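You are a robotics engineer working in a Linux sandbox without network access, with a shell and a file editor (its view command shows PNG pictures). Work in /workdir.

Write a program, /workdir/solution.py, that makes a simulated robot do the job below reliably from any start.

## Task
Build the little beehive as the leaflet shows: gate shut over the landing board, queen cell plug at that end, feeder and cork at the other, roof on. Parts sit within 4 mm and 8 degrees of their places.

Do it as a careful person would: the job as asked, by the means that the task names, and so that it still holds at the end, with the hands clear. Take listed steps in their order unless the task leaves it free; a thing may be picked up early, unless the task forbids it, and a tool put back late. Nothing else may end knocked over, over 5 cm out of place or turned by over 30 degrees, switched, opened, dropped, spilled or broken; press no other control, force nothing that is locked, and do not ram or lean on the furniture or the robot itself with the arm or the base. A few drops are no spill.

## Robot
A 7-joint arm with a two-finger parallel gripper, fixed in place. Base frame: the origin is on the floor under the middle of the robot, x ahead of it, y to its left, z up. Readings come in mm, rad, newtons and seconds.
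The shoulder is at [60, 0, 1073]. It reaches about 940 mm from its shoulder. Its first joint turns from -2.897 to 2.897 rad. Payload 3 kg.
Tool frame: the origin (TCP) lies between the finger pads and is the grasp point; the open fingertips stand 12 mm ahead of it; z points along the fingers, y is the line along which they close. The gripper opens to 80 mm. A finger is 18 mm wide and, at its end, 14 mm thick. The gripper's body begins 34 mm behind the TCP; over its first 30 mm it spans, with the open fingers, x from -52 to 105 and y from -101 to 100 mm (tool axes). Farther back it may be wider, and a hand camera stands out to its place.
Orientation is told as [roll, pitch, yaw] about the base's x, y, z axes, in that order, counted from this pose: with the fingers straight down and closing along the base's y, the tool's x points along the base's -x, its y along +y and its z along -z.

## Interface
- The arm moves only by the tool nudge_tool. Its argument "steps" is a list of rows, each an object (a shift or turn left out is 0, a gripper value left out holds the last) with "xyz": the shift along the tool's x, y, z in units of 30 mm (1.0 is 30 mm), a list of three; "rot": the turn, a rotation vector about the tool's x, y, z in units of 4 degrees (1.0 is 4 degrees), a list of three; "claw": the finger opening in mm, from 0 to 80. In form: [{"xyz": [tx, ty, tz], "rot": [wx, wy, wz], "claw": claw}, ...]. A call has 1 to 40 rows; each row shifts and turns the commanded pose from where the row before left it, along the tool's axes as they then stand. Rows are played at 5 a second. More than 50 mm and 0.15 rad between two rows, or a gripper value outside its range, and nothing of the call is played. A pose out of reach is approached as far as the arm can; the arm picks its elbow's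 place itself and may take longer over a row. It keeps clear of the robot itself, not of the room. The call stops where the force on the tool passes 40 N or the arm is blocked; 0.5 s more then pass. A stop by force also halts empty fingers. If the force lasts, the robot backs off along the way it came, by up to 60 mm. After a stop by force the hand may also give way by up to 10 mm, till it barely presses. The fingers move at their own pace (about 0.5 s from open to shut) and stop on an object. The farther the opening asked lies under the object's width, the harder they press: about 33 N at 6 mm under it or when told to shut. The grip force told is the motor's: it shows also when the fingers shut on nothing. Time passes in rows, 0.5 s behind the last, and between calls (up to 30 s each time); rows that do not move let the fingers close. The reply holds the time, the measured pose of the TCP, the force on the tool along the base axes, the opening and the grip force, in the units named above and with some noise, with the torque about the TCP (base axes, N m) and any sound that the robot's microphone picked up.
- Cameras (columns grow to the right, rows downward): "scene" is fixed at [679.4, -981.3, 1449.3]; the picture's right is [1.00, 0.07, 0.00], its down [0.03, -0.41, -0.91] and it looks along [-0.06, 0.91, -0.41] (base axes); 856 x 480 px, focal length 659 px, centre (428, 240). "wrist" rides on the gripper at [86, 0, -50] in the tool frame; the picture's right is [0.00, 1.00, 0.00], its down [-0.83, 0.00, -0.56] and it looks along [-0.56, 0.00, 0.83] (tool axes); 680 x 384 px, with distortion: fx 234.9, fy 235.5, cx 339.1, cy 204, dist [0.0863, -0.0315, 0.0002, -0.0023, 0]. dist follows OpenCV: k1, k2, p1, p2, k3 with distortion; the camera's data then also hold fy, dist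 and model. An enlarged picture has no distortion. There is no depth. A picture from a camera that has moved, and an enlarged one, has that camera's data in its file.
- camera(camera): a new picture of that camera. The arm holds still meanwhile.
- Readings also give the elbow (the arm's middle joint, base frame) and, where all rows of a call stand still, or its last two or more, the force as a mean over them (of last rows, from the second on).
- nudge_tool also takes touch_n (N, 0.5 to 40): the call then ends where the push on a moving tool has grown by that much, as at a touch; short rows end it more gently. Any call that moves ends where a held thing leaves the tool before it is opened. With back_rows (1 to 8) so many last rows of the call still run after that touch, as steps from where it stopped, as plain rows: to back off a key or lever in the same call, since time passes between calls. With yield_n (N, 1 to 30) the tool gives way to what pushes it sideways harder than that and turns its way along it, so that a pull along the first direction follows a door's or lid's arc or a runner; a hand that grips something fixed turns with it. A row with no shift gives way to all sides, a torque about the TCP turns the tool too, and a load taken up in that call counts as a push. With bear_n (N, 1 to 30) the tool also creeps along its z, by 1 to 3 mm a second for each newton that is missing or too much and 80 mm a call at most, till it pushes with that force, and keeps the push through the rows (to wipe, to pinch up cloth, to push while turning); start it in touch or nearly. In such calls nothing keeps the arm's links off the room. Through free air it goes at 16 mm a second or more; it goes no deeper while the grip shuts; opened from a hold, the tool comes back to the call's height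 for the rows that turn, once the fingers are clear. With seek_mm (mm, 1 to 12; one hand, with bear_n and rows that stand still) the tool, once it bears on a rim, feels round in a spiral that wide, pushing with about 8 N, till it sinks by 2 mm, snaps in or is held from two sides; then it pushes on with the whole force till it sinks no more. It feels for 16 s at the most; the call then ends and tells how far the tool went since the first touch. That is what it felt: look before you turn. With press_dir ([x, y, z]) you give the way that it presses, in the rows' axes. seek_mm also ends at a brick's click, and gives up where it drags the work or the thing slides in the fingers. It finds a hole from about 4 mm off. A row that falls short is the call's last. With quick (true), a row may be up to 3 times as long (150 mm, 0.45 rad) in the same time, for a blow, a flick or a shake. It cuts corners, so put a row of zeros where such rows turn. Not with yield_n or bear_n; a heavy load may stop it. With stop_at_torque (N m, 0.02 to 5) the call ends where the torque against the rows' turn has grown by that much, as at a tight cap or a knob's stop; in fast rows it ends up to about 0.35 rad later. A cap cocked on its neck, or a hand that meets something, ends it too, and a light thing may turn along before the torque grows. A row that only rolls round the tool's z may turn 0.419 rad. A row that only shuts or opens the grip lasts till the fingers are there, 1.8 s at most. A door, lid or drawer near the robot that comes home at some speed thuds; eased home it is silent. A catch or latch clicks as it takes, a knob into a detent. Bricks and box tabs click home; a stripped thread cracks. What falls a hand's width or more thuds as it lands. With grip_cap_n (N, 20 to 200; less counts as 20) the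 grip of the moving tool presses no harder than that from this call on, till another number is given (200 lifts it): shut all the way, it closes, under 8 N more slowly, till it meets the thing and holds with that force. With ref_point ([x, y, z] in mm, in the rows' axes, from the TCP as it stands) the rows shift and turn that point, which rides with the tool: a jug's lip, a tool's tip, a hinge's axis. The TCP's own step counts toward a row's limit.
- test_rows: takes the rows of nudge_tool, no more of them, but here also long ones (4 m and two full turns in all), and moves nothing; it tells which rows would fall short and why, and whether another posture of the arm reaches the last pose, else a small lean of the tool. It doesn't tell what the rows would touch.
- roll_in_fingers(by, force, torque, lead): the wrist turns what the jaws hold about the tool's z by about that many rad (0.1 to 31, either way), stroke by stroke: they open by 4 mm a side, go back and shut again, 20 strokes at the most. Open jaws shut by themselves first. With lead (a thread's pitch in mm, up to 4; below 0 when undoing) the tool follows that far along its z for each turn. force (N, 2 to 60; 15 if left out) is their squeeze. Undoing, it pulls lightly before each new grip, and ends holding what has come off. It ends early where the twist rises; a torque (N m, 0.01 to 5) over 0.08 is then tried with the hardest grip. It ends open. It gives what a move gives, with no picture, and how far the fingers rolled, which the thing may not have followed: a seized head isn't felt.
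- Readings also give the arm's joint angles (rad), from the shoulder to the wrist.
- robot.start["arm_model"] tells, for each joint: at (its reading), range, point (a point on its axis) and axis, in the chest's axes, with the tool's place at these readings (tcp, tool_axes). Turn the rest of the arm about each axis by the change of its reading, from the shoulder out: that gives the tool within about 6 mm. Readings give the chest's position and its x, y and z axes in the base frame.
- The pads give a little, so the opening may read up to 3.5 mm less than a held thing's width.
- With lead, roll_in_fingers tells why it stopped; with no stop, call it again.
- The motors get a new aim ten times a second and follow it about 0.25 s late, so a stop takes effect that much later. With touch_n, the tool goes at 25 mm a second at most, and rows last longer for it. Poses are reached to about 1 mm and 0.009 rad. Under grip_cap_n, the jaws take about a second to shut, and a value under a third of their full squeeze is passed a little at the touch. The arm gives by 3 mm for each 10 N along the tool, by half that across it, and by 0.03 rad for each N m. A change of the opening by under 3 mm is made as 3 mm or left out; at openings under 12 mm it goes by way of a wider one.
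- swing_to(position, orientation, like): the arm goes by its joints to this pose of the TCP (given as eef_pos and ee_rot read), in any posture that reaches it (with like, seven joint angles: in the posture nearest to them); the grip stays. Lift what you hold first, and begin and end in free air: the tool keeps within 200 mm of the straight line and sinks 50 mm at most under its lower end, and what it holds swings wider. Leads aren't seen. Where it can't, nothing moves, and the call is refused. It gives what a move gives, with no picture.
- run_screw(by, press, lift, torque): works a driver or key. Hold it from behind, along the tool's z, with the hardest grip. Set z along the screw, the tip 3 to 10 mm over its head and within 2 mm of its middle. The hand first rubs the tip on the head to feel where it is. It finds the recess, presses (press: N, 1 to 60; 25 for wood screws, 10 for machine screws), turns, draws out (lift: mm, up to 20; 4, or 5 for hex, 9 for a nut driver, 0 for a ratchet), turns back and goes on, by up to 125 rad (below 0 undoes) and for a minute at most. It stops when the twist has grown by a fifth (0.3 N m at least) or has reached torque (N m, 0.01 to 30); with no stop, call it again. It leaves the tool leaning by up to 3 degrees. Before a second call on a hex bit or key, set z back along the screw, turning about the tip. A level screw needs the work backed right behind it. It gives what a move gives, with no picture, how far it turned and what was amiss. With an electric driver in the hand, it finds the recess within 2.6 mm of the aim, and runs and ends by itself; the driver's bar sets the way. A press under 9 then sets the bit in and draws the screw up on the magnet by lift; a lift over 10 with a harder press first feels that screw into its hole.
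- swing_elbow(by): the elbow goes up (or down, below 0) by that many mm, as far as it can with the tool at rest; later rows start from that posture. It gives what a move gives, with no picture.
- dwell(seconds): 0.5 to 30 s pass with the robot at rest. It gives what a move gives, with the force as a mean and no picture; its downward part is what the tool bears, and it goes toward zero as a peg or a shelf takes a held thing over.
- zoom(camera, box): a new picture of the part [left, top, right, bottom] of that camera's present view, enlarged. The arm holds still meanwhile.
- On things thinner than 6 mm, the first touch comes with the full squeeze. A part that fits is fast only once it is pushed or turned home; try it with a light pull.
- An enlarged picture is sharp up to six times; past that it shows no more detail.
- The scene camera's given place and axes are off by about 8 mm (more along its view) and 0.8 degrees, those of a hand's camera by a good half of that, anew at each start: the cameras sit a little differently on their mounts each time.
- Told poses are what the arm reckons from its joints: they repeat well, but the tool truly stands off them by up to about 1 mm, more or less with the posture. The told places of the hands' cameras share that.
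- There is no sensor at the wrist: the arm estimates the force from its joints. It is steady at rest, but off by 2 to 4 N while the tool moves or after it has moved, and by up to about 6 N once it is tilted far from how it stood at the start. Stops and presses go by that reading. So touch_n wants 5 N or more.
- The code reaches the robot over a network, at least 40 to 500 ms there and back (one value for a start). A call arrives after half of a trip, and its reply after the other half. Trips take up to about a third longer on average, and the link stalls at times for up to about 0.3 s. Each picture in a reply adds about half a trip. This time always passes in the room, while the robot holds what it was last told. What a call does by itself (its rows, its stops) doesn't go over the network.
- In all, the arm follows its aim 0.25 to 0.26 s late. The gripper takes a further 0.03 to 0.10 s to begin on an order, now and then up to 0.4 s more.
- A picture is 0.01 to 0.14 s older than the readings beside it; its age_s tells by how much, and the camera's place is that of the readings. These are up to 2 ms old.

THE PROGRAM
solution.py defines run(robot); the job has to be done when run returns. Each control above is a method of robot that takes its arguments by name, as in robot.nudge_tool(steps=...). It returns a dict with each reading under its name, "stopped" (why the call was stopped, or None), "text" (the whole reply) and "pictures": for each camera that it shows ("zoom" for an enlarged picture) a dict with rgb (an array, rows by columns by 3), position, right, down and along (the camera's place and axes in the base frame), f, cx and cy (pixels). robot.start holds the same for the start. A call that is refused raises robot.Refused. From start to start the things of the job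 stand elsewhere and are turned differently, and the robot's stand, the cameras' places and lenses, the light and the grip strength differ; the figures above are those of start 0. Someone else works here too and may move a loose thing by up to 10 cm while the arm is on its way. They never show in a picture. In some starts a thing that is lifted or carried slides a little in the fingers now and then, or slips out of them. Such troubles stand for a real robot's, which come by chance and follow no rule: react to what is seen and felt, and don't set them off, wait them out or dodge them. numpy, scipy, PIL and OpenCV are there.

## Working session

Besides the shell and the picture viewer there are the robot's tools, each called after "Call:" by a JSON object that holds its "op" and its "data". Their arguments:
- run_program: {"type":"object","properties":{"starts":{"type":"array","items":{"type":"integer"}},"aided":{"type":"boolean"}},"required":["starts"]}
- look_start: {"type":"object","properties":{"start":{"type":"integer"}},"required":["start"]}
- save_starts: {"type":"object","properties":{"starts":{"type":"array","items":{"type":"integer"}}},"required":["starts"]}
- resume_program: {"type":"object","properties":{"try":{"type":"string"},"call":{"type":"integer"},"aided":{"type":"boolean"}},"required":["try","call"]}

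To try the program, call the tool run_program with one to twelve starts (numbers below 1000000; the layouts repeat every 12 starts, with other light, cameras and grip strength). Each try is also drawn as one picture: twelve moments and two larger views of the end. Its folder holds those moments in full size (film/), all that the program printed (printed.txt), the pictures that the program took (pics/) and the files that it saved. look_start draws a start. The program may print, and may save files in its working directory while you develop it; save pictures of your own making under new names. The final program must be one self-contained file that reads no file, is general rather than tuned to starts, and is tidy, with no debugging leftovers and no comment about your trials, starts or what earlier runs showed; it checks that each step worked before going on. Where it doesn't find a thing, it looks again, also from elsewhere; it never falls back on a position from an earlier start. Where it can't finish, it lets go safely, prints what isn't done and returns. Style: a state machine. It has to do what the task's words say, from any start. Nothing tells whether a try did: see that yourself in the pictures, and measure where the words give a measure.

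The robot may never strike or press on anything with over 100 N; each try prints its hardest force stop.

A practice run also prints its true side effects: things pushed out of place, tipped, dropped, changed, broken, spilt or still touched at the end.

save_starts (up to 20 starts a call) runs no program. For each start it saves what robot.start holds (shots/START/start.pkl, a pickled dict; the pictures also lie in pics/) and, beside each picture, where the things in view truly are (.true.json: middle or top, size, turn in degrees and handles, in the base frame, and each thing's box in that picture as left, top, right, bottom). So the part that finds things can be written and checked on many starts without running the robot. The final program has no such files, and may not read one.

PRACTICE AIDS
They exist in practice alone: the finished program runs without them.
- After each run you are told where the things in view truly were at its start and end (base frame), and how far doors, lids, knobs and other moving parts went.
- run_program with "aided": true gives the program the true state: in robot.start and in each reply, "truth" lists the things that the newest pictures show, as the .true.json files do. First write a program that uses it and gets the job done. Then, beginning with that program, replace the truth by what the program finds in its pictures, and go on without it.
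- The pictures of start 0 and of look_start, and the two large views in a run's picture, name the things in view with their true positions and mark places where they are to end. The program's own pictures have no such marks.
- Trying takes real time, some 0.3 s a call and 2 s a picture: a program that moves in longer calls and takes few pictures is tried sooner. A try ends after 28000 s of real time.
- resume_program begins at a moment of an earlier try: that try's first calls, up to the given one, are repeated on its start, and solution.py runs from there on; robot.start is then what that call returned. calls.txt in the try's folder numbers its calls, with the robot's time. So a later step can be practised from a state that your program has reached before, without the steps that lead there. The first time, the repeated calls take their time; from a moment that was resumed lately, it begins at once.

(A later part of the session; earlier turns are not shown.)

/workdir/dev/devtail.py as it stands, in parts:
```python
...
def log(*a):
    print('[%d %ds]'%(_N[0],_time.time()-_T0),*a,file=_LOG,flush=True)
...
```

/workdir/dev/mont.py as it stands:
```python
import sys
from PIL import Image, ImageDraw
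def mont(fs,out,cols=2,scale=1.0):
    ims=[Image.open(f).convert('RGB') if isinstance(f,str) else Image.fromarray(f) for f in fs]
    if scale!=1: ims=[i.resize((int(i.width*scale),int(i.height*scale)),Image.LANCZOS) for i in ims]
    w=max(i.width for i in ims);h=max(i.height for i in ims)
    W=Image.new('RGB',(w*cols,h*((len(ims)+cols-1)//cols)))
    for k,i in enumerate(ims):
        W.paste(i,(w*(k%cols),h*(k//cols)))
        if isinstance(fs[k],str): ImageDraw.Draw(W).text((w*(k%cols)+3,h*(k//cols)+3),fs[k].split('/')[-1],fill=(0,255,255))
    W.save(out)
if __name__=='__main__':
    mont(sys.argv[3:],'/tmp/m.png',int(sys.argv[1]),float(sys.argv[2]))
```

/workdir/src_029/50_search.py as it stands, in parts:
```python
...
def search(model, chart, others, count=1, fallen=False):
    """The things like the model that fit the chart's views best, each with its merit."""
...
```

```bash
cd /workdir; W=230 ./lgs 029_start102 "STATE locate queen" 70 | cut -c1-230; ls runs/029_start102/*.jpg | sed 's/.*\///' | awk -F_ '{n=substr($1,2)+0; if(n>440&&n<600) printf "%s ", $0}'
```

```text
[446 998s] sight plug 1.07 [-0.38 -0.48 -0.43 0.01 0.89 -0. ]
[447 1013s] route hold [0. 4. 7. 69.28 -69.28 69.28] tool polar [15.68 555.28 754.64 -0. -0. -20.34] berth None [22.91 622.86 754.64 0. 0. 127.09]
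[447 1013s] STATE grasp queen cell plug
[450 1018s] sight plug 0.78 [0.31 -0.04 0.9 0.13 -0.19 0.18]
[453 1021s] gap 18.7
[457 1030s] line 25 miss [1.5 1.38] [1.45 -0.91 -1.3 1.84 -0.11 0.1 ] merit 0.63 grip [-0.95 0.47 1.14 -0. -2.02 -0.23] anchor 0.00 [0. 0. 0.]
[459 1032s] line 25 miss [0.58 0.8 ] [0.43 0.47 -0.79 0.66 0.47 0.22] merit 0.68 grip [-1. 0.46 1.18 0.14 -2.25 -0.33] anchor 0.00 [0. 0. 0.]
[460 1035s] down (0, 0) height -0.5 [0.4 -0.2 1.5]
[469 1049s] sight plug 0.95 [-1.76 -0.23 0.59 -0.27 0.24 0.15]
[470 1050s] route hold [0. 6.8 14. 95.51 95.51 -47.62] tool polar [22.26 626.08 757.5 0.51 0.39 -51.98] berth cover [37.1 595.41 890.69 0.9 0.21 103.06]
[470 1050s] STATE grasp queen cell plug
[474 1053s] sight plug 0.94 [0.12 0.56 0.53 -0.31 0.12 -0.22]
[477 1056s] gap 18.7
[483 1067s] confirm hive 0.67 [0.9 0.4 -0.1]
[487 1071s] line 45 miss [0.66 0.65] [0.41 -0.63 0.06 -0.01 -0.5 -0.2 ] merit 0.76 grip [-0.08 0.39 0.86 -0.42 0.06 0.47] anchor 0.92 [-0.02 -0.61 0.35]
[489 1073s] line 24 miss [8.93 0.44] [8.78 0.17 -0.75 0.43 -0.13 -1.42] merit 0.71 grip [-0.2 0.45 0.93 -0.27 0.07 0.48] anchor 0.79 [-0.47 8.46 1.11]
[491 1075s] line 24 miss [3.8 2.72] [3.69 3.14 -0.27 -1.09 -0.19 -0.47] merit 0.61 grip [1.67 0.53 -0.57 -0.36 -0.92 0.39] anchor 0.81 [-0.78 2.23 0.17]
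[493 1076s] line 24 miss [3.81 1.2 ] [3.83 1.37 -0.44 -0.48 0.11 -0.4 ] merit 0.64 grip [1.26 0.49 -0.24 -0.53 -0.69 0.3 ] anchor 0.74 [-0.67 2.07 0.62]
[495 1078s] line 24 miss [2.94 0.16] [2.92 -0.38 -0.13 1.02 0.09 -0.89] merit 0.70 grip [-0.25 0.41 0.97 -0.43 0.09 0.38] anchor 0.61 [-0.93 1.73 0.34]
[497 1080s] line 24 miss [2.87 0.08] [2.88 -0.16 0.3 0.29 0.11 -0.56] merit 0.71 grip [-0.14 0.43 0.9 -0.38 0.09 0.44] anchor 0.69 [-0.07 1.23 0.1 ]
[498 1082s] down (0, 0) height 22.9 [0.5 1.9 0.7]
[501 1084s] line 24 miss [0.66 0.54] [-0.71 0.57 -0.5 -0.13 -0.17 0.35] merit 0.67 grip [-0.07 0.43 0.83 -0.44 0.02 0.35] anchor 0.00 [-0. -0. -0.]
[503 1086s] line 24 miss [1.4 0.56] [1.44 0.39 0.42 0.31 0.16 -0.31] merit 0.71 grip [-0.15 0.43 0.88 -0.39 0.05 0.38] anchor 0.68 [-0.24 1.75 0.09]
[505 1089s] line 24 miss [0.98 0.42] [0.92 -0.4 -0.71 -0.04 -0.12 0.03] merit 0.65 grip [-0.18 0.47 0.91 -0.21 0.14 0.45] anchor 0.00 [-0. -0. 0.]
[507 1092s] line 24 miss [1.2 0.33] [1.12 -0.29 0.63 -0.07 -0.15 -0.12] merit 0.72 grip [-0.15 0.45 0.88 -0.29 0.08 0.44] anchor 0.77 [-0.15 0.4 0.22]
[509 1094s] line 24 miss [3.46 0.65] [3.33 0.61 0.47 -0.1 -0.15 -1.15] merit 0.72 grip [-0.13 0.47 0.88 -0.26 0.09 0.45] anchor 0.77 [-0.06 2.86 1. ]
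[510 1096s] down (0.7, 0) height 22.9 [0.3 1.3 1.6]
[513 1099s] line 24 miss [2.09 0.96] [2.17 -0.81 0.41 -0.23 0.33 -0.89] merit 0.72 grip [-0.09 0.42 0.83 -0.44 -0.04 0.36] anchor 0.82 [0.2 2.75 0.81]
[515 1102s] line 24 miss [2.71 0.5 ] [2.57 -0.52 -0.35 0.26 -0.13 -1.34] merit 0.67 grip [-0.15 0.43 0.9 -0.3 0.12 0.52] anchor 0.82 [0.77 2.12 1.09]
[517 1104s] line 24 miss [1.97 0.76] [1.99 -0.69 0.2 -0.01 0.22 -1.05] merit 0.73 grip [-0.21 0.41 0.91 -0.51 0.03 0.32] anchor 0.84 [0.13 0.74 0.83]
[519 1106s] line 24 miss [1.1 0.3] [1. 0.15 -0.23 -0.84 -0.09 -0.99] merit 0.65 grip [0.45 0.47 0.36 -0.19 -0.38 0.6 ] anchor 0.00 [-0. -0. -0.]
[521 1109s] line 24 miss [1. 0.53] [0.88 -0.63 -0.14 0.37 -0.16 -0.79] merit 0.72 grip [-0.34 0.41 1.01 -0.37 0.13 0.41] anchor 0.78 [0.36 1.01 0.58]
[522 1111s] down (-0.7, 0) height 23.0 [1.1 1.2 1.6]
[525 1114s] line 24 miss [0.35 0.26] [0.4 0.43 -0.6 -0.42 0.12 0.06] merit 0.64 grip [0.26 0.44 0.5 -0.46 -0.34 0.49] anchor 0.00 [-0. -0. 0.]
[527 1116s] line 24 miss [1.52 0.99] [-1.61 -0.99 0.22 0.05 -0.29 -0.34] merit 0.67 grip [-0.11 0.43 0.81 -0.34 -0.17 0.61] anchor 0.74 [0.63 -1.24 0.21]
[529 1118s] line 24 miss [0.61 0.55] [-0.6 0.99 -0.85 -1.07 0.02 0.05] merit 0.62 grip [1.26 0.5 -0.34 -0.35 -1.11 0.58] anchor 0.00 [-0. -0. -0.]
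[531 1120s] line 24 miss [2.08 0.21] [-2.07 -0.15 0.05 0.7 -0.05 0.53] merit 0.69 grip [-0.3 0.46 0.97 -0.2 -0.03 0.67] anchor 0.63 [-1.24 -1.97 -0.65]
[533 1123s] line 24 miss [1.59 0.17] [-1.41 -0.3 0.03 0.48 0.3 -1.02] merit 0.69 grip [-0.34 0.43 1.01 -0.28 0.07 0.65] anchor 0.74 [0.66 -0.54 1.13]
[534 1125s] down (0, 0.7) height 22.2 [-0.3 1.2 1.2]
[537 1128s] line 24 miss [0.51 0.13] [0.49 -0.03 0.52 -0.18 0. -0.33] merit 0.69 grip [-0.14 0.4 0.83 -0.51 -0.16 0.48] anchor 0.80 [-0.03 -0.05 0.58]
[539 1131s] line 24 miss [1.06 0.91] [1.01 -0.82 0.29 -0.11 -0. -0.67] merit 0.69 grip [-0.19 0.44 0.86 -0.25 -0.1 0.65] anchor 0.84 [0.2 1.31 0.56]
[541 1134s] line 24 miss [0.41 0.92] [0.4 -0.87 0.31 -0.05 0.05 -0.5 ] merit 0.68 grip [-0.24 0.42 0.9 -0.53 -0.06 0.39] anchor 0.84 [0.8 -0.03 0.21]
[543 1137s] line 24 miss [0.08 0.08] [0.1 0.09 -0.49 -0.04 0.06 -0.06] merit 0.67 grip [-0.23 0.43 0.89 -0.49 -0.05 0.4 ] anchor 0.00 [0. 0. 0.]
[544 1139s] down (0, -0.7) height 22.7 [0.2 2. 1.8]
[547 1143s] line 24 miss [0.53 1.81] [0.35 2.07 -0.69 -0.67 -0.36 -0.22] merit 0.60 grip [1.45 0.53 -0.47 -0.5 -0.96 0.35] anchor 0.86 [0.1 0.23 0.23]
[549 1146s] line 24 miss [1.77 1.8 ] [-1.84 -2.07 -0.15 0.66 -0.18 0.07] merit 0.67 grip [-0.36 0.41 0.98 -0.47 -0.01 0.53] anchor 0.71 [0.03 -2.08 0.06]
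[551 1148s] line 24 miss [0.66 1.95] [-0.48 2.3 -0.47 -0.87 0.37 0.08] merit 0.61 grip [1.99 0.56 -0.87 -0.49 -1.23 0.33] anchor 0.77 [-0.61 0.23 0.16]
[553 1151s] line 24 miss [0.06 0.93] [-0.13 -1.19 -0.12 0.64 -0.17 -0.09] merit 0.68 grip [-0.35 0.4 0.98 -0.42 0.01 0.55] anchor 0.70 [0.05 0.07 -0.54]
[555 1153s] line 24 miss [0.35 2.33] [0.3 2.59 -0.69 -0.66 -0.11 0.06] merit 0.61 grip [1.95 0.53 -0.87 -0.49 -1.28 0.41] anchor 0.70 [-1.22 0.29 0.01]
[556 1156s] down (1.3, 0) height 21.4 [0.8 0.4 1.9]
[559 1159s] line 24 miss [0.56 0.31] [0.55 -0.6 0.27 0.83 0.1 0.76] merit 0.66 grip [-0.38 0.39 0.98 -0.42 0. 0.62] anchor 0.63 [-1.4 1.39 -0.83]
[561 1161s] line 24 miss [1.53 0.45] [1.44 -0.64 0.53 0.46 -0.18 0.1 ] merit 0.66 grip [-0.37 0.4 0.98 -0.39 0.04 0.62] anchor 0.63 [-0.24 0.65 0.16]
[563 1164s] line 24 miss [1.07 0.8 ] [1.14 0.73 0.28 0.11 0.24 -0.33] merit 0.65 grip [-0.3 0.43 0.93 -0.25 -0.01 0.71] anchor 0.80 [-0.39 0.33 0.27]
[565 1166s] line 24 miss [0.45 0.31] [0.54 0.27 0.28 0.06 0.26 -0.28] merit 0.64 grip [-0.26 0.41 0.9 -0.43 -0.04 0.56] anchor 0.81 [-0.18 0.15 0.18]
[567 1169s] line 24 miss [2. 0.39] [2. 0.51 0.55 -0.29 -0. 0.03] merit 0.67 grip [-0.26 0.42 0.91 -0.5 -0.02 0.43] anchor 0.85 [-0.05 1.46 0.3 ]
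[568 1171s] down (-1.3, 0) height 22.9 [0.6 1.3 1.9]
[571 1174s] line 24 miss [0.72 0.73] [-0.76 0.52 -0.45 0.38 -0.2 -0.61] merit 0.64 grip [-0.15 0.4 0.82 -0.46 -0.05 0.53] anchor 0.73 [-0.73 0.09 0.56]
[573 1177s] line 24 miss [0.25 0.88] [0.22 0.97 -0.46 -0.34 0.06 -0.74] merit 0.61 grip [0.02 0.46 0.69 -0.49 -0.07 0.34] anchor 0.07 [0.02 -0.05 0.26]
[575 1179s] line 24 miss [0.08 0.75] [-0.07 -0.61 -0.08 -0.26 -0.06 -0.42] merit 0.67 grip [-0.27 0.42 0.92 -0.4 -0. 0.54] anchor 0.00 [0. 0. 0.]
[577 1181s] line 24 miss [0.6 0.39] [-0.47 -0.45 0.04 0.14 0.25 -0.01] merit 0.66 grip [-0.22 0.39 0.87 -0.6 -0.02 0.37] anchor 0.81 [-0.06 -0.31 0.33]
[579 1183s] line 24 miss [2.31 5.03] [-2.29 5.33 -0.63 -0.79 -0.01 -0.35] merit 0.60 grip [1.66 0.58 -0.68 -0.44 -1.21 0.29] anchor 0.72 [-2.24 -2.56 0.28]
[580 1185s] down (0, 1.3) height 21.9 [0.5 1. 1.9]
[583 1189s] line 24 miss [0.58 0.69] [0.42 -1.11 -0.71 1.04 -0.32 0.06] merit 0.65 grip [-0.14 0.42 0.81 -0.43 -0.07 0.51] anchor 0.63 [-1.27 0.64 -0.05]
[585 1191s] line 24 miss [0.92 0.91] [1.01 -0.89 0.58 0.04 0.29 -0.53] merit 0.64 grip [-0.26 0.43 0.88 -0.42 -0.03 0.46] anchor 0.73 [0.1 0.96 0.61]
[587 1194s] line 24 miss [0.55 0.49] [0.57 -0.44 0.59 0.01 0.19 -0.84] merit 0.64 grip [-0.25 0.41 0.87 -0.33 -0.06 0.63] anchor 0.72 [0.47 0.2 0.15]
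[589 1196s] line 24 miss [0.14 0.4 ] [0.02 -0.5 0.16 0.3 -0.2 -0.38] merit 0.65 grip [-0.27 0.38 0.89 -0.44 -0.06 0.53] anchor 0.70 [0.54 -0.07 0.18]
[591 1199s] line 24 miss [0.28 0.89] [0.27 -0.72 -0.09 -0.34 0.02 0.2 ] merit 0.62 grip [-0.08 0.43 0.79 -0.47 0.02 0.43] anchor 0.00 [-0. 0. 0.]
[592 1201s] down (0, -1.3) height 22.0 [0.1 1.2 2.5]
[593 1202s] SETBACK the queen cell plug does not go in
[593 1202s] STATE recover queen cell plug
v441_check0_cover.jpg v441_check1_cover.jpg v446_sight_plug.jpg v450_sight_plug.jpg v457_line_plug.jpg v459_line_plug.jpg v469_sight_plug.jpg v474_sight_plug.jpg v487_line_plug.jpg v489_line_plug.jpg v491_line_plug.jpg v493_line_plug.jpg v495_line_plug.jpg v497_line_plug.jpg v501_line_plug.jpg v503_line_plug.jpg v505_line_plug.jpg v507_line_plug.jpg v509_line_plug.jpg v513_line_plug.jpg v515_line_plug.jpg v517_line_plug.jpg v519_line_plug.jpg v521_line_plug.jpg v525_line_plug.jpg v527_line_plug.jpg v529_line_plug.jpg v531_line_plug.jpg v533_line_plug.jpg v537_line_plug.jpg v539_line_plug.jpg v541_line_plug.jpg v543_line_plug.jpg v547_line_plug.jpg v549_line_plug.jpg v551_line_plug.jpg v553_line_plug.jpg v555_line_plug.jpg v559_line_plug.jpg v561_line_plug.jpg v563_line_plug.jpg v565_line_plug.jpg v567_line_plug.jpg v571_line_plug.jpg v573_line_plug.jpg v575_line_plug.jpg v577_line_plug.jpg v579_line_plug.jpg v583_line_plug.jpg v585_line_plug.jpg v587_line_plug.jpg v589_line_plug.jpg v591_line_plug.jpg v598_line_plug.jpg 
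```

```bash
cd /workdir/runs/029_start102; python3 ../../dev/mont.py 2 0.55 v487_line_plug.jpg v489_line_plug.jpg v491_line_plug.jpg v543_line_plug.jpg; python3 -c "
from PIL import Image;print(Image.open('/tmp/m.png').size)"
```

```text
(1496, 846)
```

View /tmp/m.png

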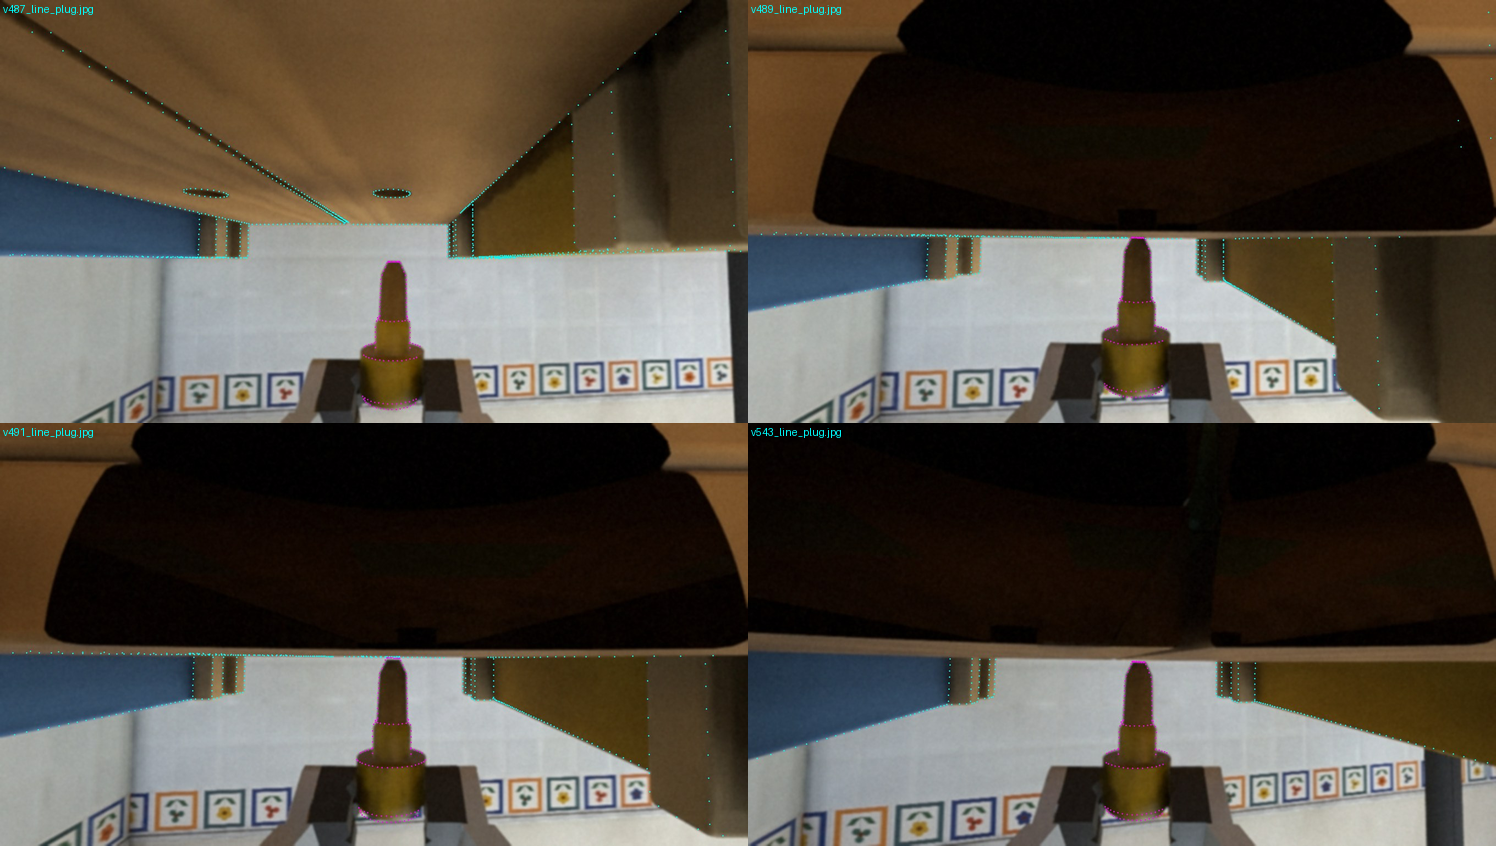

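```bash
cd /workdir; for f in runs/029_start*/log.txt runs/024_start*/log.txt; do python3 - $f <<'E'
import sys,re,numpy as np
L=open(sys.argv[1]).read().split('\n');on=False;out=''
for l in L:
    l=re.sub(r' +',' ',l).replace('[ ','[')
    if 'route hold' in l: r=l
    if 'STATE insert queen' in l and 'berth cover' in r: on=True;out=r[r.index('hold')+5:r.index('tool')]+r[r.index('berth cover')+12:]
    elif on and ' line ' in l: out+=' | '+l.split()[3]+' '+l[l.index('anchor')+7:]
    elif on and 'down' in l: print(sys.argv[1][5:17],out[:260],l[l.index('height'):][:11]);break
E
done
```

```text
029_start100 [0. 6.8 14. 103.45 103.45 -38.68] [32.71 543.54 890.23 0.63 0.35 119. ] | 45 0.90 [0.25 0.14 0.17] | 24 0.89 [-0.64 0.14 -0.19] height 0.3 
029_start102 [0. 6.8 14. 95.51 95.51 -47.62] [37.1 595.41 890.69 0.9 0.21 103.06] | 45 0.92 [-0.02 -0.61 0.35] | 24 0.79 [-0.47 8.46 1.11] | 24 0.81 [-0.78 2.23 0.17] | 24 0.74 [-0.67 2.07 0.62] | 24 0.61 [-0.93 1.73 0.34] | 24 0.69 [-0.07 1.23 0.1 ] height 22.9
029_start103 [0. 6.8 14. 95.51 95.51 -47.62] [29.31 578.25 891.47 0.89 0.25 105.78] | 45 0.85 [0.17 -0.01 0.02] | 24 0.78 [0.37 -0.45 1.62] | 24 0.76 [-0. 0.24 -0.07] height -0.1
029_start104 [0. 6.8 14. 103.45 103.45 -38.68] [33.83 704.68 889.73 -0.04 -0.71 -3.07] | 45 0.93 [-0.52 -0.42 -0.23] | 24 0.90 [-0.39 -0.02 0.11] | 24 0.91 [-0. -0.02 -0.02] | 24 0.91 [0.09 -0.03 0.04] | 24 0.90 [-0.06 0.01 -0.02] | 24 0.90 [-0.02 -0. 0.01] height 0.1 
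029_start105 [0. 6.8 14. 95.51 95.51 -47.62] [-4.97 511.1 890.46 0.86 0.33 110.6 ] | 45 0.84 [-0.88 0.07 0.18] | 24 0.92 [0.69 -0.55 0.31] | 24 0.88 [-0.25 0.19 0. ] height 0.4 
029_start106 [0. 6.8 14. 99.52 99.52 -43.27] [27.67 622.86 891.36 0.78 0.25 108. ] | 45 0.86 [-0.08 0.02 0.15] | 45 0.86 [-0.05 -0.18 -0.14] | 24 0.86 [-0.23 0.15 -0.02] | 24 0.88 [-0.16 0.16 0.01] | 24 0.90 [0.05 -0.01 0.01] | 24 0.90 [0.06 -0.37 0.01] | 24 0.93 [0.06 -0. height 1.0 
029_start107 [0. 6.8 14. 99.52 99.52 -43.27] [43.62 624.32 890.22 0.81 0.14 99.5 ] | 45 0.83 [-0.11 0.11 0.06] | 45 0.83 [-0.02 -0.09 0.05] | 24 0.72 [0.86 0.05 -0.56] | 24 0.72 [-0.31 -0.11 -0. ] | 24 0.73 [0.07 0.02 0.01] | 24 0.75 [0.14 -0.26 -0.12] height 0.1 
029_start97/ [0. 6.8 14. 103.45 103.45 -38.68] [45.26 717.59 889.9 0.71 -0.04 87.8 ] | 45 0.81 [0.63 0.36 0.19] | 24 0.73 [0.24 0.16 0.07] | 24 0.76 [0.03 -0.06 -0.06] height 0.6 
029_start98/ [0. 6.8 14. 103.45 103.45 -38.68] [41.43 602.18 890.74 0.71 0.1 98.29] | 45 0.88 [0.52 -0.28 -0.03] | 24 0.87 [-0.26 0.23 0.02] | 24 0.87 [0.13 -0.08 -0.05] | 24 0.86 [-0.91 -0.08 -0.03] | 24 0.88 [0.81 0.19 0.07] | 24 0.88 [-0.1 -0.12 -0.04] height -0.5
029_start99/ [0. 6.8 14. 99.52 99.52 -43.27] [28.87 602.01 890.07 0.78 0.26 108.04] | 45 0.94 [0.18 -0.16 -0.01] | 45 0.94 [0.08 -0.06 0.03] | 24 0.87 [0.6 0.26 -0.03] | 24 0.87 [-0.02 -0.03 0.01] | 24 0.88 [-0.06 0.07 0. ] | 24 0.86 [-0.07 -0.06 -0.02] | 24 0.87 [-0.16 -0 height -0.0
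024_start73/ [0. 6.8 14. 103.45 103.45 -38.68] [45.43 719.22 889.48 0.71 -0.04 87.57] | 45 0.87 [0.5 0.16 0.1 ] | 24 0.78 [0.22 -0.02 0.06] height 0.9 
024_start74/ [0. 6.8 14. 99.52 99.52 -43.27] [38.38 649.19 890.65 0.82 -0.05 87.39] | 45 0.82 [0.48 -0.01 0.34] | 45 0.80 [-0.24 -0.05 0.03] | 24 0.78 [0.59 0.36 -0.05] | 24 0.77 [-0.71 -0.15 0.05] height -0.3
024_start75/ [0. 6.8 14. 99.52 99.52 -43.27] [29.22 603.71 890.46 0.78 0.25 107.84] | 45 0.95 [-0.39 -0.2 -0.23] | 24 0.89 [-0.33 0.03 0.05] | 24 0.89 [-0. -0.04 -0.03] | 24 0.88 [-0.01 -0.02 0.04] | 24 0.93 [0.1 0.09 -0.08] | 24 0.91 [0.08 -0.02 -0.03] height 0.5 
024_start76/ [0. 6.8 14. 99.52 99.52 -43.27] [32.61 543.26 890.8 0.78 0.21 104.62] | 45 0.87 [-0.69 -0.15 -0.35] | 24 0.75 [0.05 0.1 0.32] | 24 0.79 [1. 1.35 0.06] | 24 0.82 [1.35 0. 0.16] | 24 0.77 [-0.26 0.1 -0.02] | 24 0.81 [0.41 -0.07 0.03] height 1.4 
024_start77/ [0. 6.8 14. 99.52 99.52 -43.27] [40.56 532.7 891.2 0.82 0.05 93.47] | 45 0.92 [-0.08 -0.36 0.06] | 45 0.94 [-0.31 0.07 -0.02] | 24 0.81 [-0.18 0.02 0. ] | 24 0.82 [0.06 -0. 0.02] height -0.0
024_start78/ [0. 6.8 14. 95.51 95.51 -47.62] [37.35 594.92 891.07 0.9 0.2 102.64] | 45 0.88 [3.6 1.04 0.45] | 45 0.87 [0.29 0.15 0.01] | 45 0.86 [-0.01 0.01 0.01] | 24 0.85 [-2.16 0.13 0.06] | 24 0.81 [-0.19 -0.15 -0.06] | 24 0.86 [-0.2 0.16 -0.02] height 0.4 
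024_start79/ [0. 6.8 14. 95.51 95.51 -47.62] [29.32 578.22 891.11 0.92 -0. 89.69] | 45 0.96 [-0.59 0. 0.09] | 24 0.82 [1. 3.16 -0. ] | 24 0.80 [-0.2 -1.94 -0.35] | 24 0.79 [0.26 -2.38 -0.33] | 24 0.00 [-0.75 1.79 0.38] | 24 0.70 [-2.34 1.42 0.76] height 0.4 
024_start81/ [0. 6.8 14. 99.52 99.52 -43.27] [-5.03 513.48 891.17 0.77 0.29 110.78] | 45 0.87 [-0.79 -0.06 0.06] | 45 0.86 [-0.62 -0.09 -0.01] | 24 0.79 [-0.81 0.01 0.07] | 24 0.82 [0.07 -0.03 0.04] | 24 0.84 [0.13 -0.15 0.07] | 24 0.86 [0.2 0.1 0.03] | 24 0.83 [-0.08 -0.2 height -0.1
024_start82/ [0. 6.8 14. 99.52 99.52 -43.27] [27.88 624.66 891.61 0.77 0.25 107.75] | 45 0.88 [-0.73 0.29 0.06] | 24 0.80 [1.35 1.03 0.36] | 24 0.79 [0.21 0.09 -0.13] | 24 0.78 [-0.27 -0.03 -0.01] | 24 0.82 [0.29 -0.11 -0.05] | 24 0.83 [-0.07 0.01 -0.01] height 0.6 
024_start83/ [0. 6.8 14. 95.51 95.51 -47.62] [43.47 621.02 890.93 0.92 -0.09 85.09] | 45 0.87 [0.03 0.03 0.08] | 24 0.70 [0.68 -0.21 -0.43] | 24 0.74 [-1.46 0.17 0.16] | 24 0.72 [1.34 -0.19 -0.12] height 0.4 
```

```bash
cd /workdir; W=200 ./lgs 029_start96 "STATE locate gate" 42 | cut -c1-200; echo; grep -n -B6 -A8 "^\[410 " runs/029_start107/log.txt | cut -c1-250 | sed 's/  */ /g' | head -40
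```

```text
[250 754s] sight gate 1.13 [0.24 -0.63 0.11 0.41 -0.1 -1.34]
[251 793s] route hold [0. 10.14 20. 56.23 -56.23 76.68] tool polar [18.78 493.9 780.14 0.01 -0.13 196. ] berth None [6.67 694.1 773.13 0.45 0.26 -59.73]
[251 793s] STATE grasp gate
[254 797s] sight gate 1.25 [0.02 -0.74 0.18 0.11 -0.02 0.63]
[257 802s] gap 34.9
[258 803s] stop: stopped in row 3: the held thing left the tool; the commanded pose is now the measured one [-0.9 0.3 -0.4]
[258 803s] SETBACK the arm did not arrive (stopped in row 3: the held thing left the tool; the commanded pose is now the measured one)
[258 803s] STATE recover gate
[258 803s] SETBACK the gate slipped out of the fingers
[258 803s] STATE recover gate
[278 902s] refind gate [536. 172. 752.] (0.81, array([536., 172., 752.]), array([-0.85, 0.53, 0.01]))
[278 902s] refound gate [536. 172. 752.] up [-0.85 0.53 0.01]
[283 915s] sight gate 0.74 [-0.68 0.59 -0.01 0.27 0.61 0.33]
[283 915s] STATE drag gate
[283 921s] drag gate [19.68 511.89 787.15 0.13 -0.23 15.28] [15.03 -28.25 -0. ]
[286 925s] sight gate 1.01 [1.64 -0.83 0.26 -0.21 -0.34 0.42]
[294 934s] sight gate 0.56 [6.95 11.26 -7. -4.44 2.97 0.43]
[294 934s] SETBACK the gate is not where it was
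[294 934s] STATE recover gate
[314 1008s] refind gate [536. 174. 750.] (np.float64(1.03), array([536., 173., 750.]), array([-0.54, 0.83, 0.12]))
[314 1008s] refound gate [536. 173. 750.] up [-0.54 0.83 0.12]
[319 1021s] sight gate 1.09 [0.78 -0.76 -0.37 -0.16 -0.18 0.39]
[319 1021s] STATE drag gate
[319 1029s] SETBACK there is no grip on the gate
[319 1029s] STATE recover gate
[339 1106s] refind gate [536. 173. 750.] (np.float64(1.05), array([536., 174., 750.]), array([-0.54, 0.83, 0.11]))
[339 1106s] refound gate [536. 174. 750.] up [-0.54 0.83 0.11]
[344 1120s] sight gate 1.05 [-0. -0.07 0.17 -0.18 -0.34 -0.1 ]
[344 1120s] STATE drag gate
[344 1128s] SETBACK there is no grip on the gate
[344 1128s] STATE recover gate
[364 1212s] refind gate [536. 174. 751.] (np.float64(1.04), array([536., 173., 750.]), array([-0.53, 0.84, 0.12]))
[364 1212s] refound gate [536. 173. 750.] up [-0.53 0.84 0.12]
[369 1226s] sight gate 1.06 [0.31 -0.1 0.22 -0.38 -0.6 -0.24]
[369 1226s] STATE drag gate
[369 1231s] SETBACK there is no grip on the gate
[369 1231s] STATE recover gate
[389 1304s] refind gate [536. 173. 751.] (np.float64(1.05), array([536., 174., 750.]), array([-0.54, 0.83, 0.12]))
[389 1304s] refound gate [536. 174. 750.] up [-0.54 0.83 0.12]
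[394 1319s] sight gate 1.08 [0.09 -0.04 -0.06 0.1 -0.19 -0.25]
[394 1319s] STATE drag gate
[394 1325s] SETBACK there is no grip on the gate

301-[400 1087s] sight feeder 0.78 [ 0.99 0.44 -0.89 -0.01 -0.03 0.5 ]
302-[403 1090s] gap 19.3
303-[404 1092s] STATE carry feeder
304-[406 1098s] confirm hive 0.68 [-0.45 -0.08 -0.04]
305-[407 1099s] STATE insert feeder
306-[409 1102s] line 95 miss [0.45 1.48] [-0.44 -1.44 -0.53 -0.67 -0.01 0.05] merit 0.66 grip [ 0.8 -0.09 0.58 0.52 0.22 0.12] anchor 0.70 [-0.11 0.02 -0.04]
307:[410 1105s] stop: stopped in row 4: the force on the tool passed its limit at 58 N (the readings are from after the stop); the commanded pose is now the measured one [ 0.5 -2.8 -6.3]
308:[410 1105s] off [ 44.95 559. 886.29 0.01 0.01 83.39] [ 1.04 -2.32 -42.64 0.43 0.31 0.06] [246. 56. 125.] [ 0.52 0.23 0.26 2.17 -0.09 0.75 -1.4 ]
309:[410 1105s] SETBACK the arm did not arrive (stopped in row 4: the force on the tool passed its limit at 58 N (the readings are from after the stop); the commanded pose is now the measured one)
310:[410 1105s] STATE recover feeder
311-[411 1107s] STATE carry feeder
312-[412 1111s] elbow [ 0.97 0.63 0.27 1.71 -0.21 0.81 0.27] [ 35. -13. -4.]
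313-[413 1112s] elbow [ 0.97 0.63 0.27 1.71 -0.21 0.81 0.28] [ 36. -13. -3.]
314-[413 1112s] STATE insert feeder
315-[414 1114s] off [ 69.32 674. 858.57 0.01 -0.01 -8.7 ] [ -1.4 -0.17 -15.43 0.11 -0.43 0.11] [135. 63. 111.] [ 0.97 0.63 0.27 1.71 -0.21 0.81 0.28]
316-[414 1114s] SETBACK the arm did not arrive (out of reach)
317-[414 1114s] STATE recover feeder
318-[415 1117s] STATE carry feeder
```

```bash
cd /workdir/runs; ls 029_start107/*.jpg | sed 's/.*\///' | awk -F_ '{n=substr($1,2)+0; if(n>385&&n<480) printf "%s ", $0}'; ./../lgs 2>/dev/null; sed 's/  */ /g' 029_start107/log.txt | sed -n '285,300p;318,350p' | cut -c1-200; python3 ../dev/mont.py 2 0.55 029_start107/v409_line_feeder.jpg 029_start107/v400_sight_feeder.jpg 029_start96/v254_sight_gate.jpg 029_start96/v319_sight_gate.jpg
```

```text
v390_line_feeder.jpg v392_line_feeder.jpg v400_sight_feeder.jpg v409_line_feeder.jpg v418_line_feeder.jpg v420_line_feeder.jpg v422_line_feeder.jpg v424_line_feeder.jpg v451_refind_feeder.jpg v456_sight_feeder.jpg v465_line_feeder.jpg v467_line_feeder.jpg v469_line_feeder.jpg v478_check0_feeder.jpg v478_check1_feeder.jpg [380 1052s] route hold [ 0. 10.37 74.43 -0. 179.32 -15.69] tool polar [ 66.54 829.92 814.13 -0.06 -0.16 69.97] berth None [ 69.3 672.21 813.95 -0. -0. -9.3 ]
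[380 1052s] STATE grasp feeder
[383 1056s] sight feeder 0.8 [-0.78 0.56 0.41 0.14 0.11 0.18]
[386 1060s] gap 20.0
[387 1061s] STATE carry feeder
[388 1068s] STATE insert feeder
[390 1070s] line 25 miss [1.42 1.67] [ 1.32 -0.14 -1.27 0.57 -0.09 -0.56] merit 0.68 grip [-0.51 -0.41 1.54 -0.77 -0.12 0.52] anchor 0.00 [0. 0. 0.]
[392 1073s] line 25 miss [0.35 0.85] [ 0.34 0.06 -0.45 0.57 -0.08 -0.07] merit 0.68 grip [-0.51 -0.43 1.5 -0.75 -0.13 0.53] anchor 0.00 [0. 0. 0.]
[393 1077s] stop: stopped in row 10: the force on the tool changed by as much as was asked; the commanded pose now lies on the row's line, as far along as the tool got [0. 0.3 1.4]
[393 1077s] off [ 69.29 671.9 812.44 -0. 0. -8.82] [-0.34 -0.34 -2.65 0.05 -0.05 0.07] [133. 59. 110.] [ 1.04 0.73 0.18 1.7 -0.19 0.73 0.27]
[393 1077s] down (0, 0) height -0.3 [0. 0.3 1.4]
[393 1077s] STATE release feeder
[396 1080s] STATE locate feeder
[396 1080s] STATE plan feeder
[397 1084s] route hold [ 0. 0. 82.8 0. 180. 0. ] tool polar [ 69.3 672.21 822.95 -0. -0. -9.3 ] berth hive [ 44.92 558.96 877.51 0. -0. 83.39]
[397 1084s] STATE grasp feeder
[415 1117s] STATE carry feeder
[416 1120s] STATE insert feeder
[418 1122s] line 35 miss [2.19 0.71] [ 2.18 0.68 14.26 0.45 -0.22 0.04] merit 0.59 grip [ 0.67 -0.05 0.77 0.01 0.3 0.09] anchor 0.00 [0. 0. 0.]
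[420 1125s] line 35 miss [0.64 0.82] [0.35 0.79 3. 0.28 0.19 0.03] merit 0.62 grip [ 0.63 -0.06 0.83 -0.12 0.31 0.08] anchor 0.00 [0. 0. 0.]
[422 1128s] line 35 miss [0.48 0.83] [0.21 0.81 1.25 0.28 0.18 0.03] merit 0.61 grip [ 0.65 -0.08 0.78 -0.11 0.3 0.09] anchor 0.00 [0. 0. 0.]
[424 1131s] line 35 miss [0.61 0.59] [ 0.6 -0.57 0.36 -0.1 -0.1 0.02] merit 0.61 grip [ 0.64 -0.07 0.81 -0.11 0.31 0.09] anchor 0.00 [0. 0. 0.]
[425 1134s] stop: stopped in row 12: the force on the tool changed by as much as was asked; the commanded pose now lies on the row's line, as far along as the tool got [0.9 1. 0.5]
[425 1134s] off [ 69.28 674.22 820.79 -0.01 -0.01 -8.68] [-0.32 -0.19 -2.71 -0.05 0.05 -0.01] [133. 59. 110.] [ 1.01 0.72 0.23 1.7 -0.23 0.74 0.29]
[425 1134s] down (0, 0) height -0.3 [0.9 1. 0.5]
[425 1134s] STATE release feeder
[428 1137s] STATE recover feeder
[436 1147s] elbow [ 0.94 0.58 0.36 1.43 -0.18 1.44 0.11] [ 34. -12. -3.]
[437 1148s] elbow [ 0.94 0.58 0.36 1.43 -0.18 1.44 0.11] [ 33. -12. -3.]
[439 1151s] elbow [ 0.89 0.53 0.43 1.56 -0.49 1.26 -0.95] [ 42. -13. -6.]
[440 1152s] elbow [ 1.2 0.49 0.05 1.57 -0.3 1.21 -1.06] [ 5. -2. 0.]
[449 1188s] elbow [ 0.81 0.53 0.44 1.8 -0.41 0.68 -2.71] [ 51. -19. -6.]
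[450 1188s] elbow [ 1.04 0.49 0.18 1.81 -0.21 0.64 -2.83] [20. -8. -1.]
[451 1200s] refind feeder [299. 630. 782.] (np.float64(0.92), array([299., 631., 782.]), array([0., 0., 1.]))
[451 1200s] refound feeder [299. 631. 782.] up [0. 0. 1.]
[451 1200s] STATE locate feeder
[451 1200s] STATE plan feeder
[452 1208s] route hold [ 0. 0. 82.8 -180. 0. 0. ] tool polar [ 69.27 674.46 822.63 -0. 0. -8.78] berth hive [ 44.9 559.75 877.49 0. -0. 83.33]
[452 1208s] STATE grasp feeder
[454 1212s] elbow [ 1.51 0.62 -0.35 1.69 0.26 0.88 -0. ] [-43. 16. -6.]
[455 1214s] elbow [ 1.29 0.59 -0.09 1.7 0.07 0.86 0.11] [-12. 4. -1.]
[456 1215s] sight feeder 0.79 [-0.13 0.12 -0.44 0.02 0.01 0.13]
[459 1219s] gap 19.4
[460 1220s] STATE carry feeder
[462 1227s] confirm hive 0.73 [-0.27 0.02 -0.04]
[463 1229s] STATE insert feeder
[465 1232s] line 95 miss [1.67 0.74] [ 1.57 -0.3 -0.84 -0.14 -0.86 0.51] merit 0.66 grip [ 0.67 0.23 1.09 -0.16 0.65 -0.31] anchor 0.72 [ 0.21 -0.22 0.01]
[467 1236s] line 8 miss [0.67 1.01] [-0.65 -0.93 0.4 -0.69 0.31 0.1 ] merit 0.68 grip [ 1.04 0.07 0.41 -0.66 0.52 -0.33] anchor 0.68 [-0.39 -0.12 -0.01]
[469 1240s] line 8 miss [0.17 0.55] [-0.15 -0.46 -0.05 -0.31 0.04 0.1 ] merit 0.68 grip [ 1.06 0.05 0.38 -0.68 0.52 -0.33] anchor 0.68 [-0.36 0.07 -0.01]
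```

View /tmp/m.png

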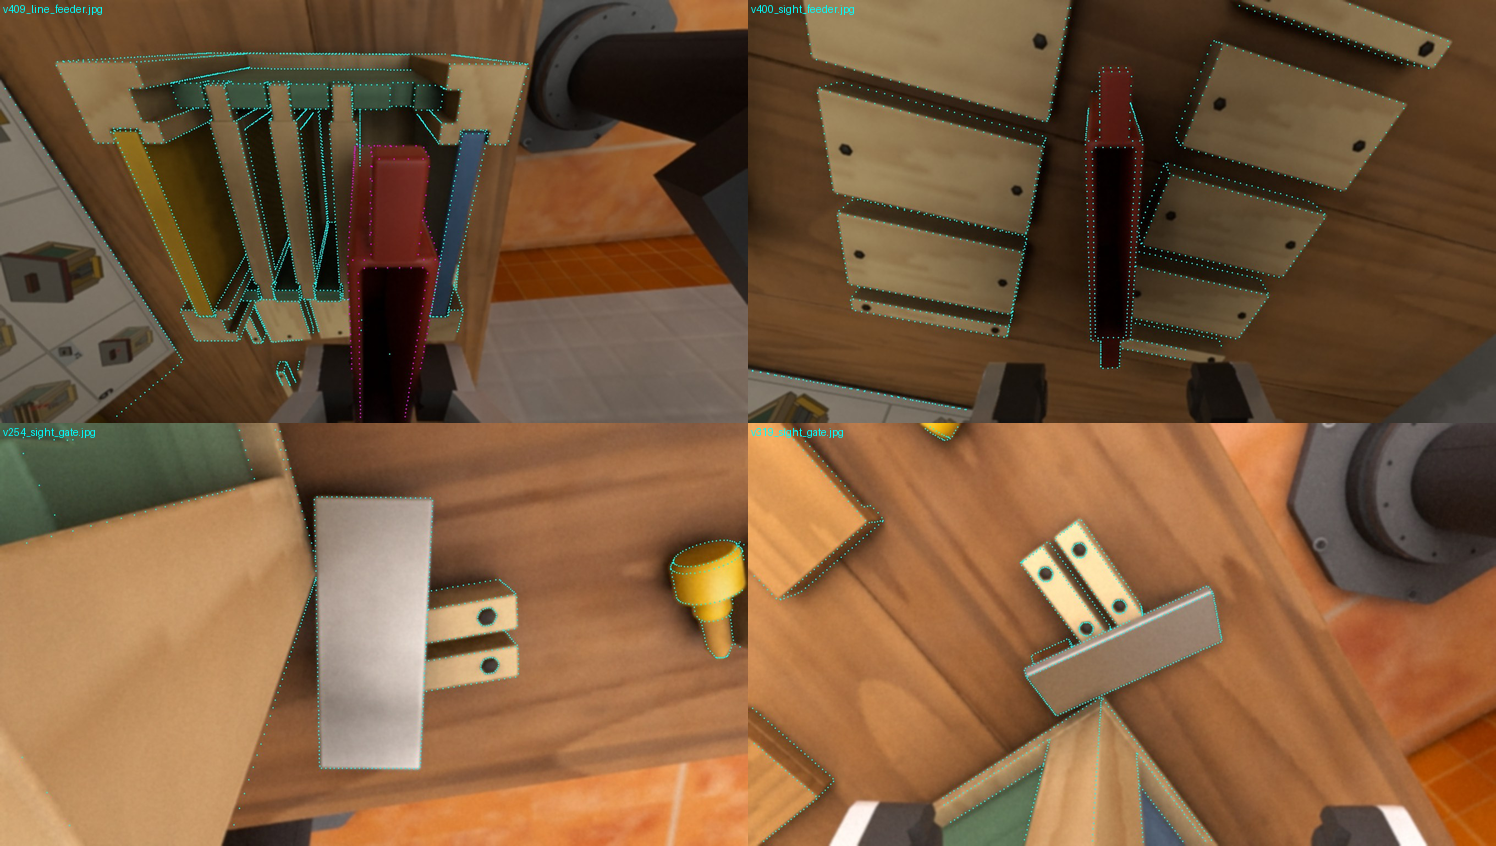

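```bash
cd /workdir; python3 - <<'E'
import glob,re,collections
tot=collections.Counter()
for f in sorted(glob.glob('runs/02[0349]_start*/log.txt'),key=lambda f:int(re.search(r'start(\d+)',f).group(1))):
    L=[l for l in open(f)];ev=[];st='';prev='';g=0
    for l in L:
        if 'STATE' in l:
            s=l.split('STATE')[1].split()
            if s[0]!='recover': st=s[0]
        if ' gap ' in l: g+=1
        if 'SETBACK' in l and 'slipped' in l: ev.append(l.split('the ')[1].split(' slipped')[0].split()[-1]+'@'+st)
    sl=sum('SLID' in l for l in L)
    n=int(re.search(r'start(\d+)',f).group(1))
    tot['runs']+=1;tot['grasps']+=g
    if ev or sl>1: print(n,'grasps',g,'slid',sl,ev)
print(tot)
E
sed 's/  */ /g' runs/029_start107/log.txt | awk '/STATE locate gate/{f=1} f{print} /STATE recover gate/{if(f&&++n==2)exit}' | cut -c1-190 | head -50
```

```text
56 grasps 13 slid 2 []
57 grasps 9 slid 2 []
58 grasps 5 slid 0 ['wall@grasp']
59 grasps 9 slid 0 ['frame@carry']
60 grasps 17 slid 4 ['wall@grasp']
62 grasps 17 slid 1 ['frame@carry', 'frame@grasp']
63 grasps 13 slid 2 ['plug@carry']
64 grasps 15 slid 5 []
66 grasps 15 slid 4 []
69 grasps 15 slid 3 []
72 grasps 7 slid 1 ['gate@carry']
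74 grasps 21 slid 2 ['wall@grasp']
75 grasps 17 slid 2 ['wall@grasp', 'cover@carry']
80 grasps 7 slid 0 ['frame@carry']
82 grasps 18 slid 1 ['frame@grasp']
83 grasps 18 slid 1 ['frame@carry']
96 grasps 8 slid 1 ['wall@grasp', 'wall@carry', 'wall@grasp', 'gate@grasp']
104 grasps 20 slid 1 ['frame@grasp', 'roof@carry', 'roof@carry']
Counter({'grasps': 591, 'runs': 48})
[153 565s] STATE locate gate
[158 573s] sight gate 1.18 [ 0.23 -1.78 -0.74 -0.33 0.32 -1.3 ]
[158 573s] STATE plan gate
[158 574s] STATE drag gate
[158 594s] drag gate [ 29.48 589.4 767.4 0. -0. 74.97] [ 36.23 -20.17 0. ]
[161 604s] sight gate 1.09 [-0.24 -1.79 0.08 -0.29 -0.11 0.73]
[163 606s] stop: stopped in row 4: the force on the tool changed by as much as was asked; the commanded pose now lies on the row's line, as far along as the tool got [1. 0.7 0.8]
[163 606s] off [ 29.48 589.4 757.4 0. -0. 74.97] [ -0.55 -1.2 -12.7 0. 0.17 -0.23] [206. 44. 134.] [ 0.69 0.64 -0.17 2.03 0.21 0.49 -1.45]
[168 614s] elbow [ 0.84 0.59 -0.44 1.71 0.25 1.19 -0.16] [-24. 49. -7.]
[169 615s] elbow [ 0.66 0.55 -0.22 1.72 0.12 1.18 -0.08] [-12. 24. -2.]
[170 616s] sight gate 1.09 [-4.47 -1.21 4.09 2.19 -0.34 0.81]
[170 616s] dragged [ 37.12 -17.83 1.79] [ 2.19 -0.34 0.81]
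[170 616s] STATE plan gate
[171 623s] route hold [ 0. 2. 68. 78.39 78.39 -62.91] tool polar [ 26.29 637.52 759.42 0. 0.03 0.81] berth None [ 16.38 678.01 775.25 0. 0. 108.98]
[171 623s] STATE grasp gate
[174 626s] sight gate 1.08 [ 0.29 -2.23 -0.82 -1.26 0.07 -0.81]
[177 630s] gap 35.3
[178 632s] STATE carry gate
[179 636s] STATE insert gate
[181 639s] line 25 miss [0.98 3.93] [ 0.79 -3.85 0.68 -1.54 0.08 0.25] merit 0.86 grip [-0.43 0.26 1.96 -0.22 -1.28 -0.22] anchor 0.00 [0. 0. 0.]
[183 642s] line 25 miss [0.52 0.96] [ 0.2 -0.92 0.48 -0.16 0.2 -0.11] merit 0.87 grip [-0.44 0.27 2.01 -0.25 -1.23 -0.24] anchor 0.00 [0. 0. 0.]
[184 643s] stop: stopped in row 3: the force on the tool changed by as much as was asked; the commanded pose now lies on the row's line, as far along as the tool got [ 1.5 1.4 -1.8]
[184 644s] off [ 16.4 677.76 774.27 -0.02 -0.01 108.89] [ 1.03 -1.54 -21.3 -0. 0.02 0.09] [125. 55. 101.] [ 0.17 0.77 0.13 1.68 -0.17 0.69 -1.79]
[184 644s] down (0, 0) height 18.3 [ 1.5 1.4 -1.8]
[185 645s] SETBACK the gate does not go in
[185 645s] STATE recover gate
[186 648s] STATE carry gate
[187 652s] STATE insert gate
[189 654s] line 35 miss [0.93 1.96] [-0.86 -0.83 0.94 -1.65 0.09 -0.61] merit 0.79 grip [ 0.02 0.06 0.33 0.3 -2.95 0.09] anchor 0.00 [0. 0. 0.]
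[191 657s] line 35 miss [0.36 0.68] [ 0.27 -0.4 0.59 -0.65 0.05 -0.21] merit 0.81 grip [ 0.05 0.03 0.25 0.26 -3.02 0.1 ] anchor 0.00 [0. 0. 0.]
[192 660s] stop: stopped in row 12: the force on the tool changed by as much as was asked; the commanded pose now lies on the row's line, as far along as the tool got [ 1.1 -0.5 -0.7]
[192 660s] off [ 26.36 637.31 756.62 -0.01 0.05 0.73] [-0.54 -0.53 -3.11 0.02 -0.09 0.09] [150. 54. 119.] [ 0.55 0.77 -0.1 1.79 0.1 0.64 -0.07]
[192 660s] down (0, 0) height 0.1 [ 1.1 -0.5 -0.7]
[192 660s] STATE release gate
[195 663s] STATE recover gate
```

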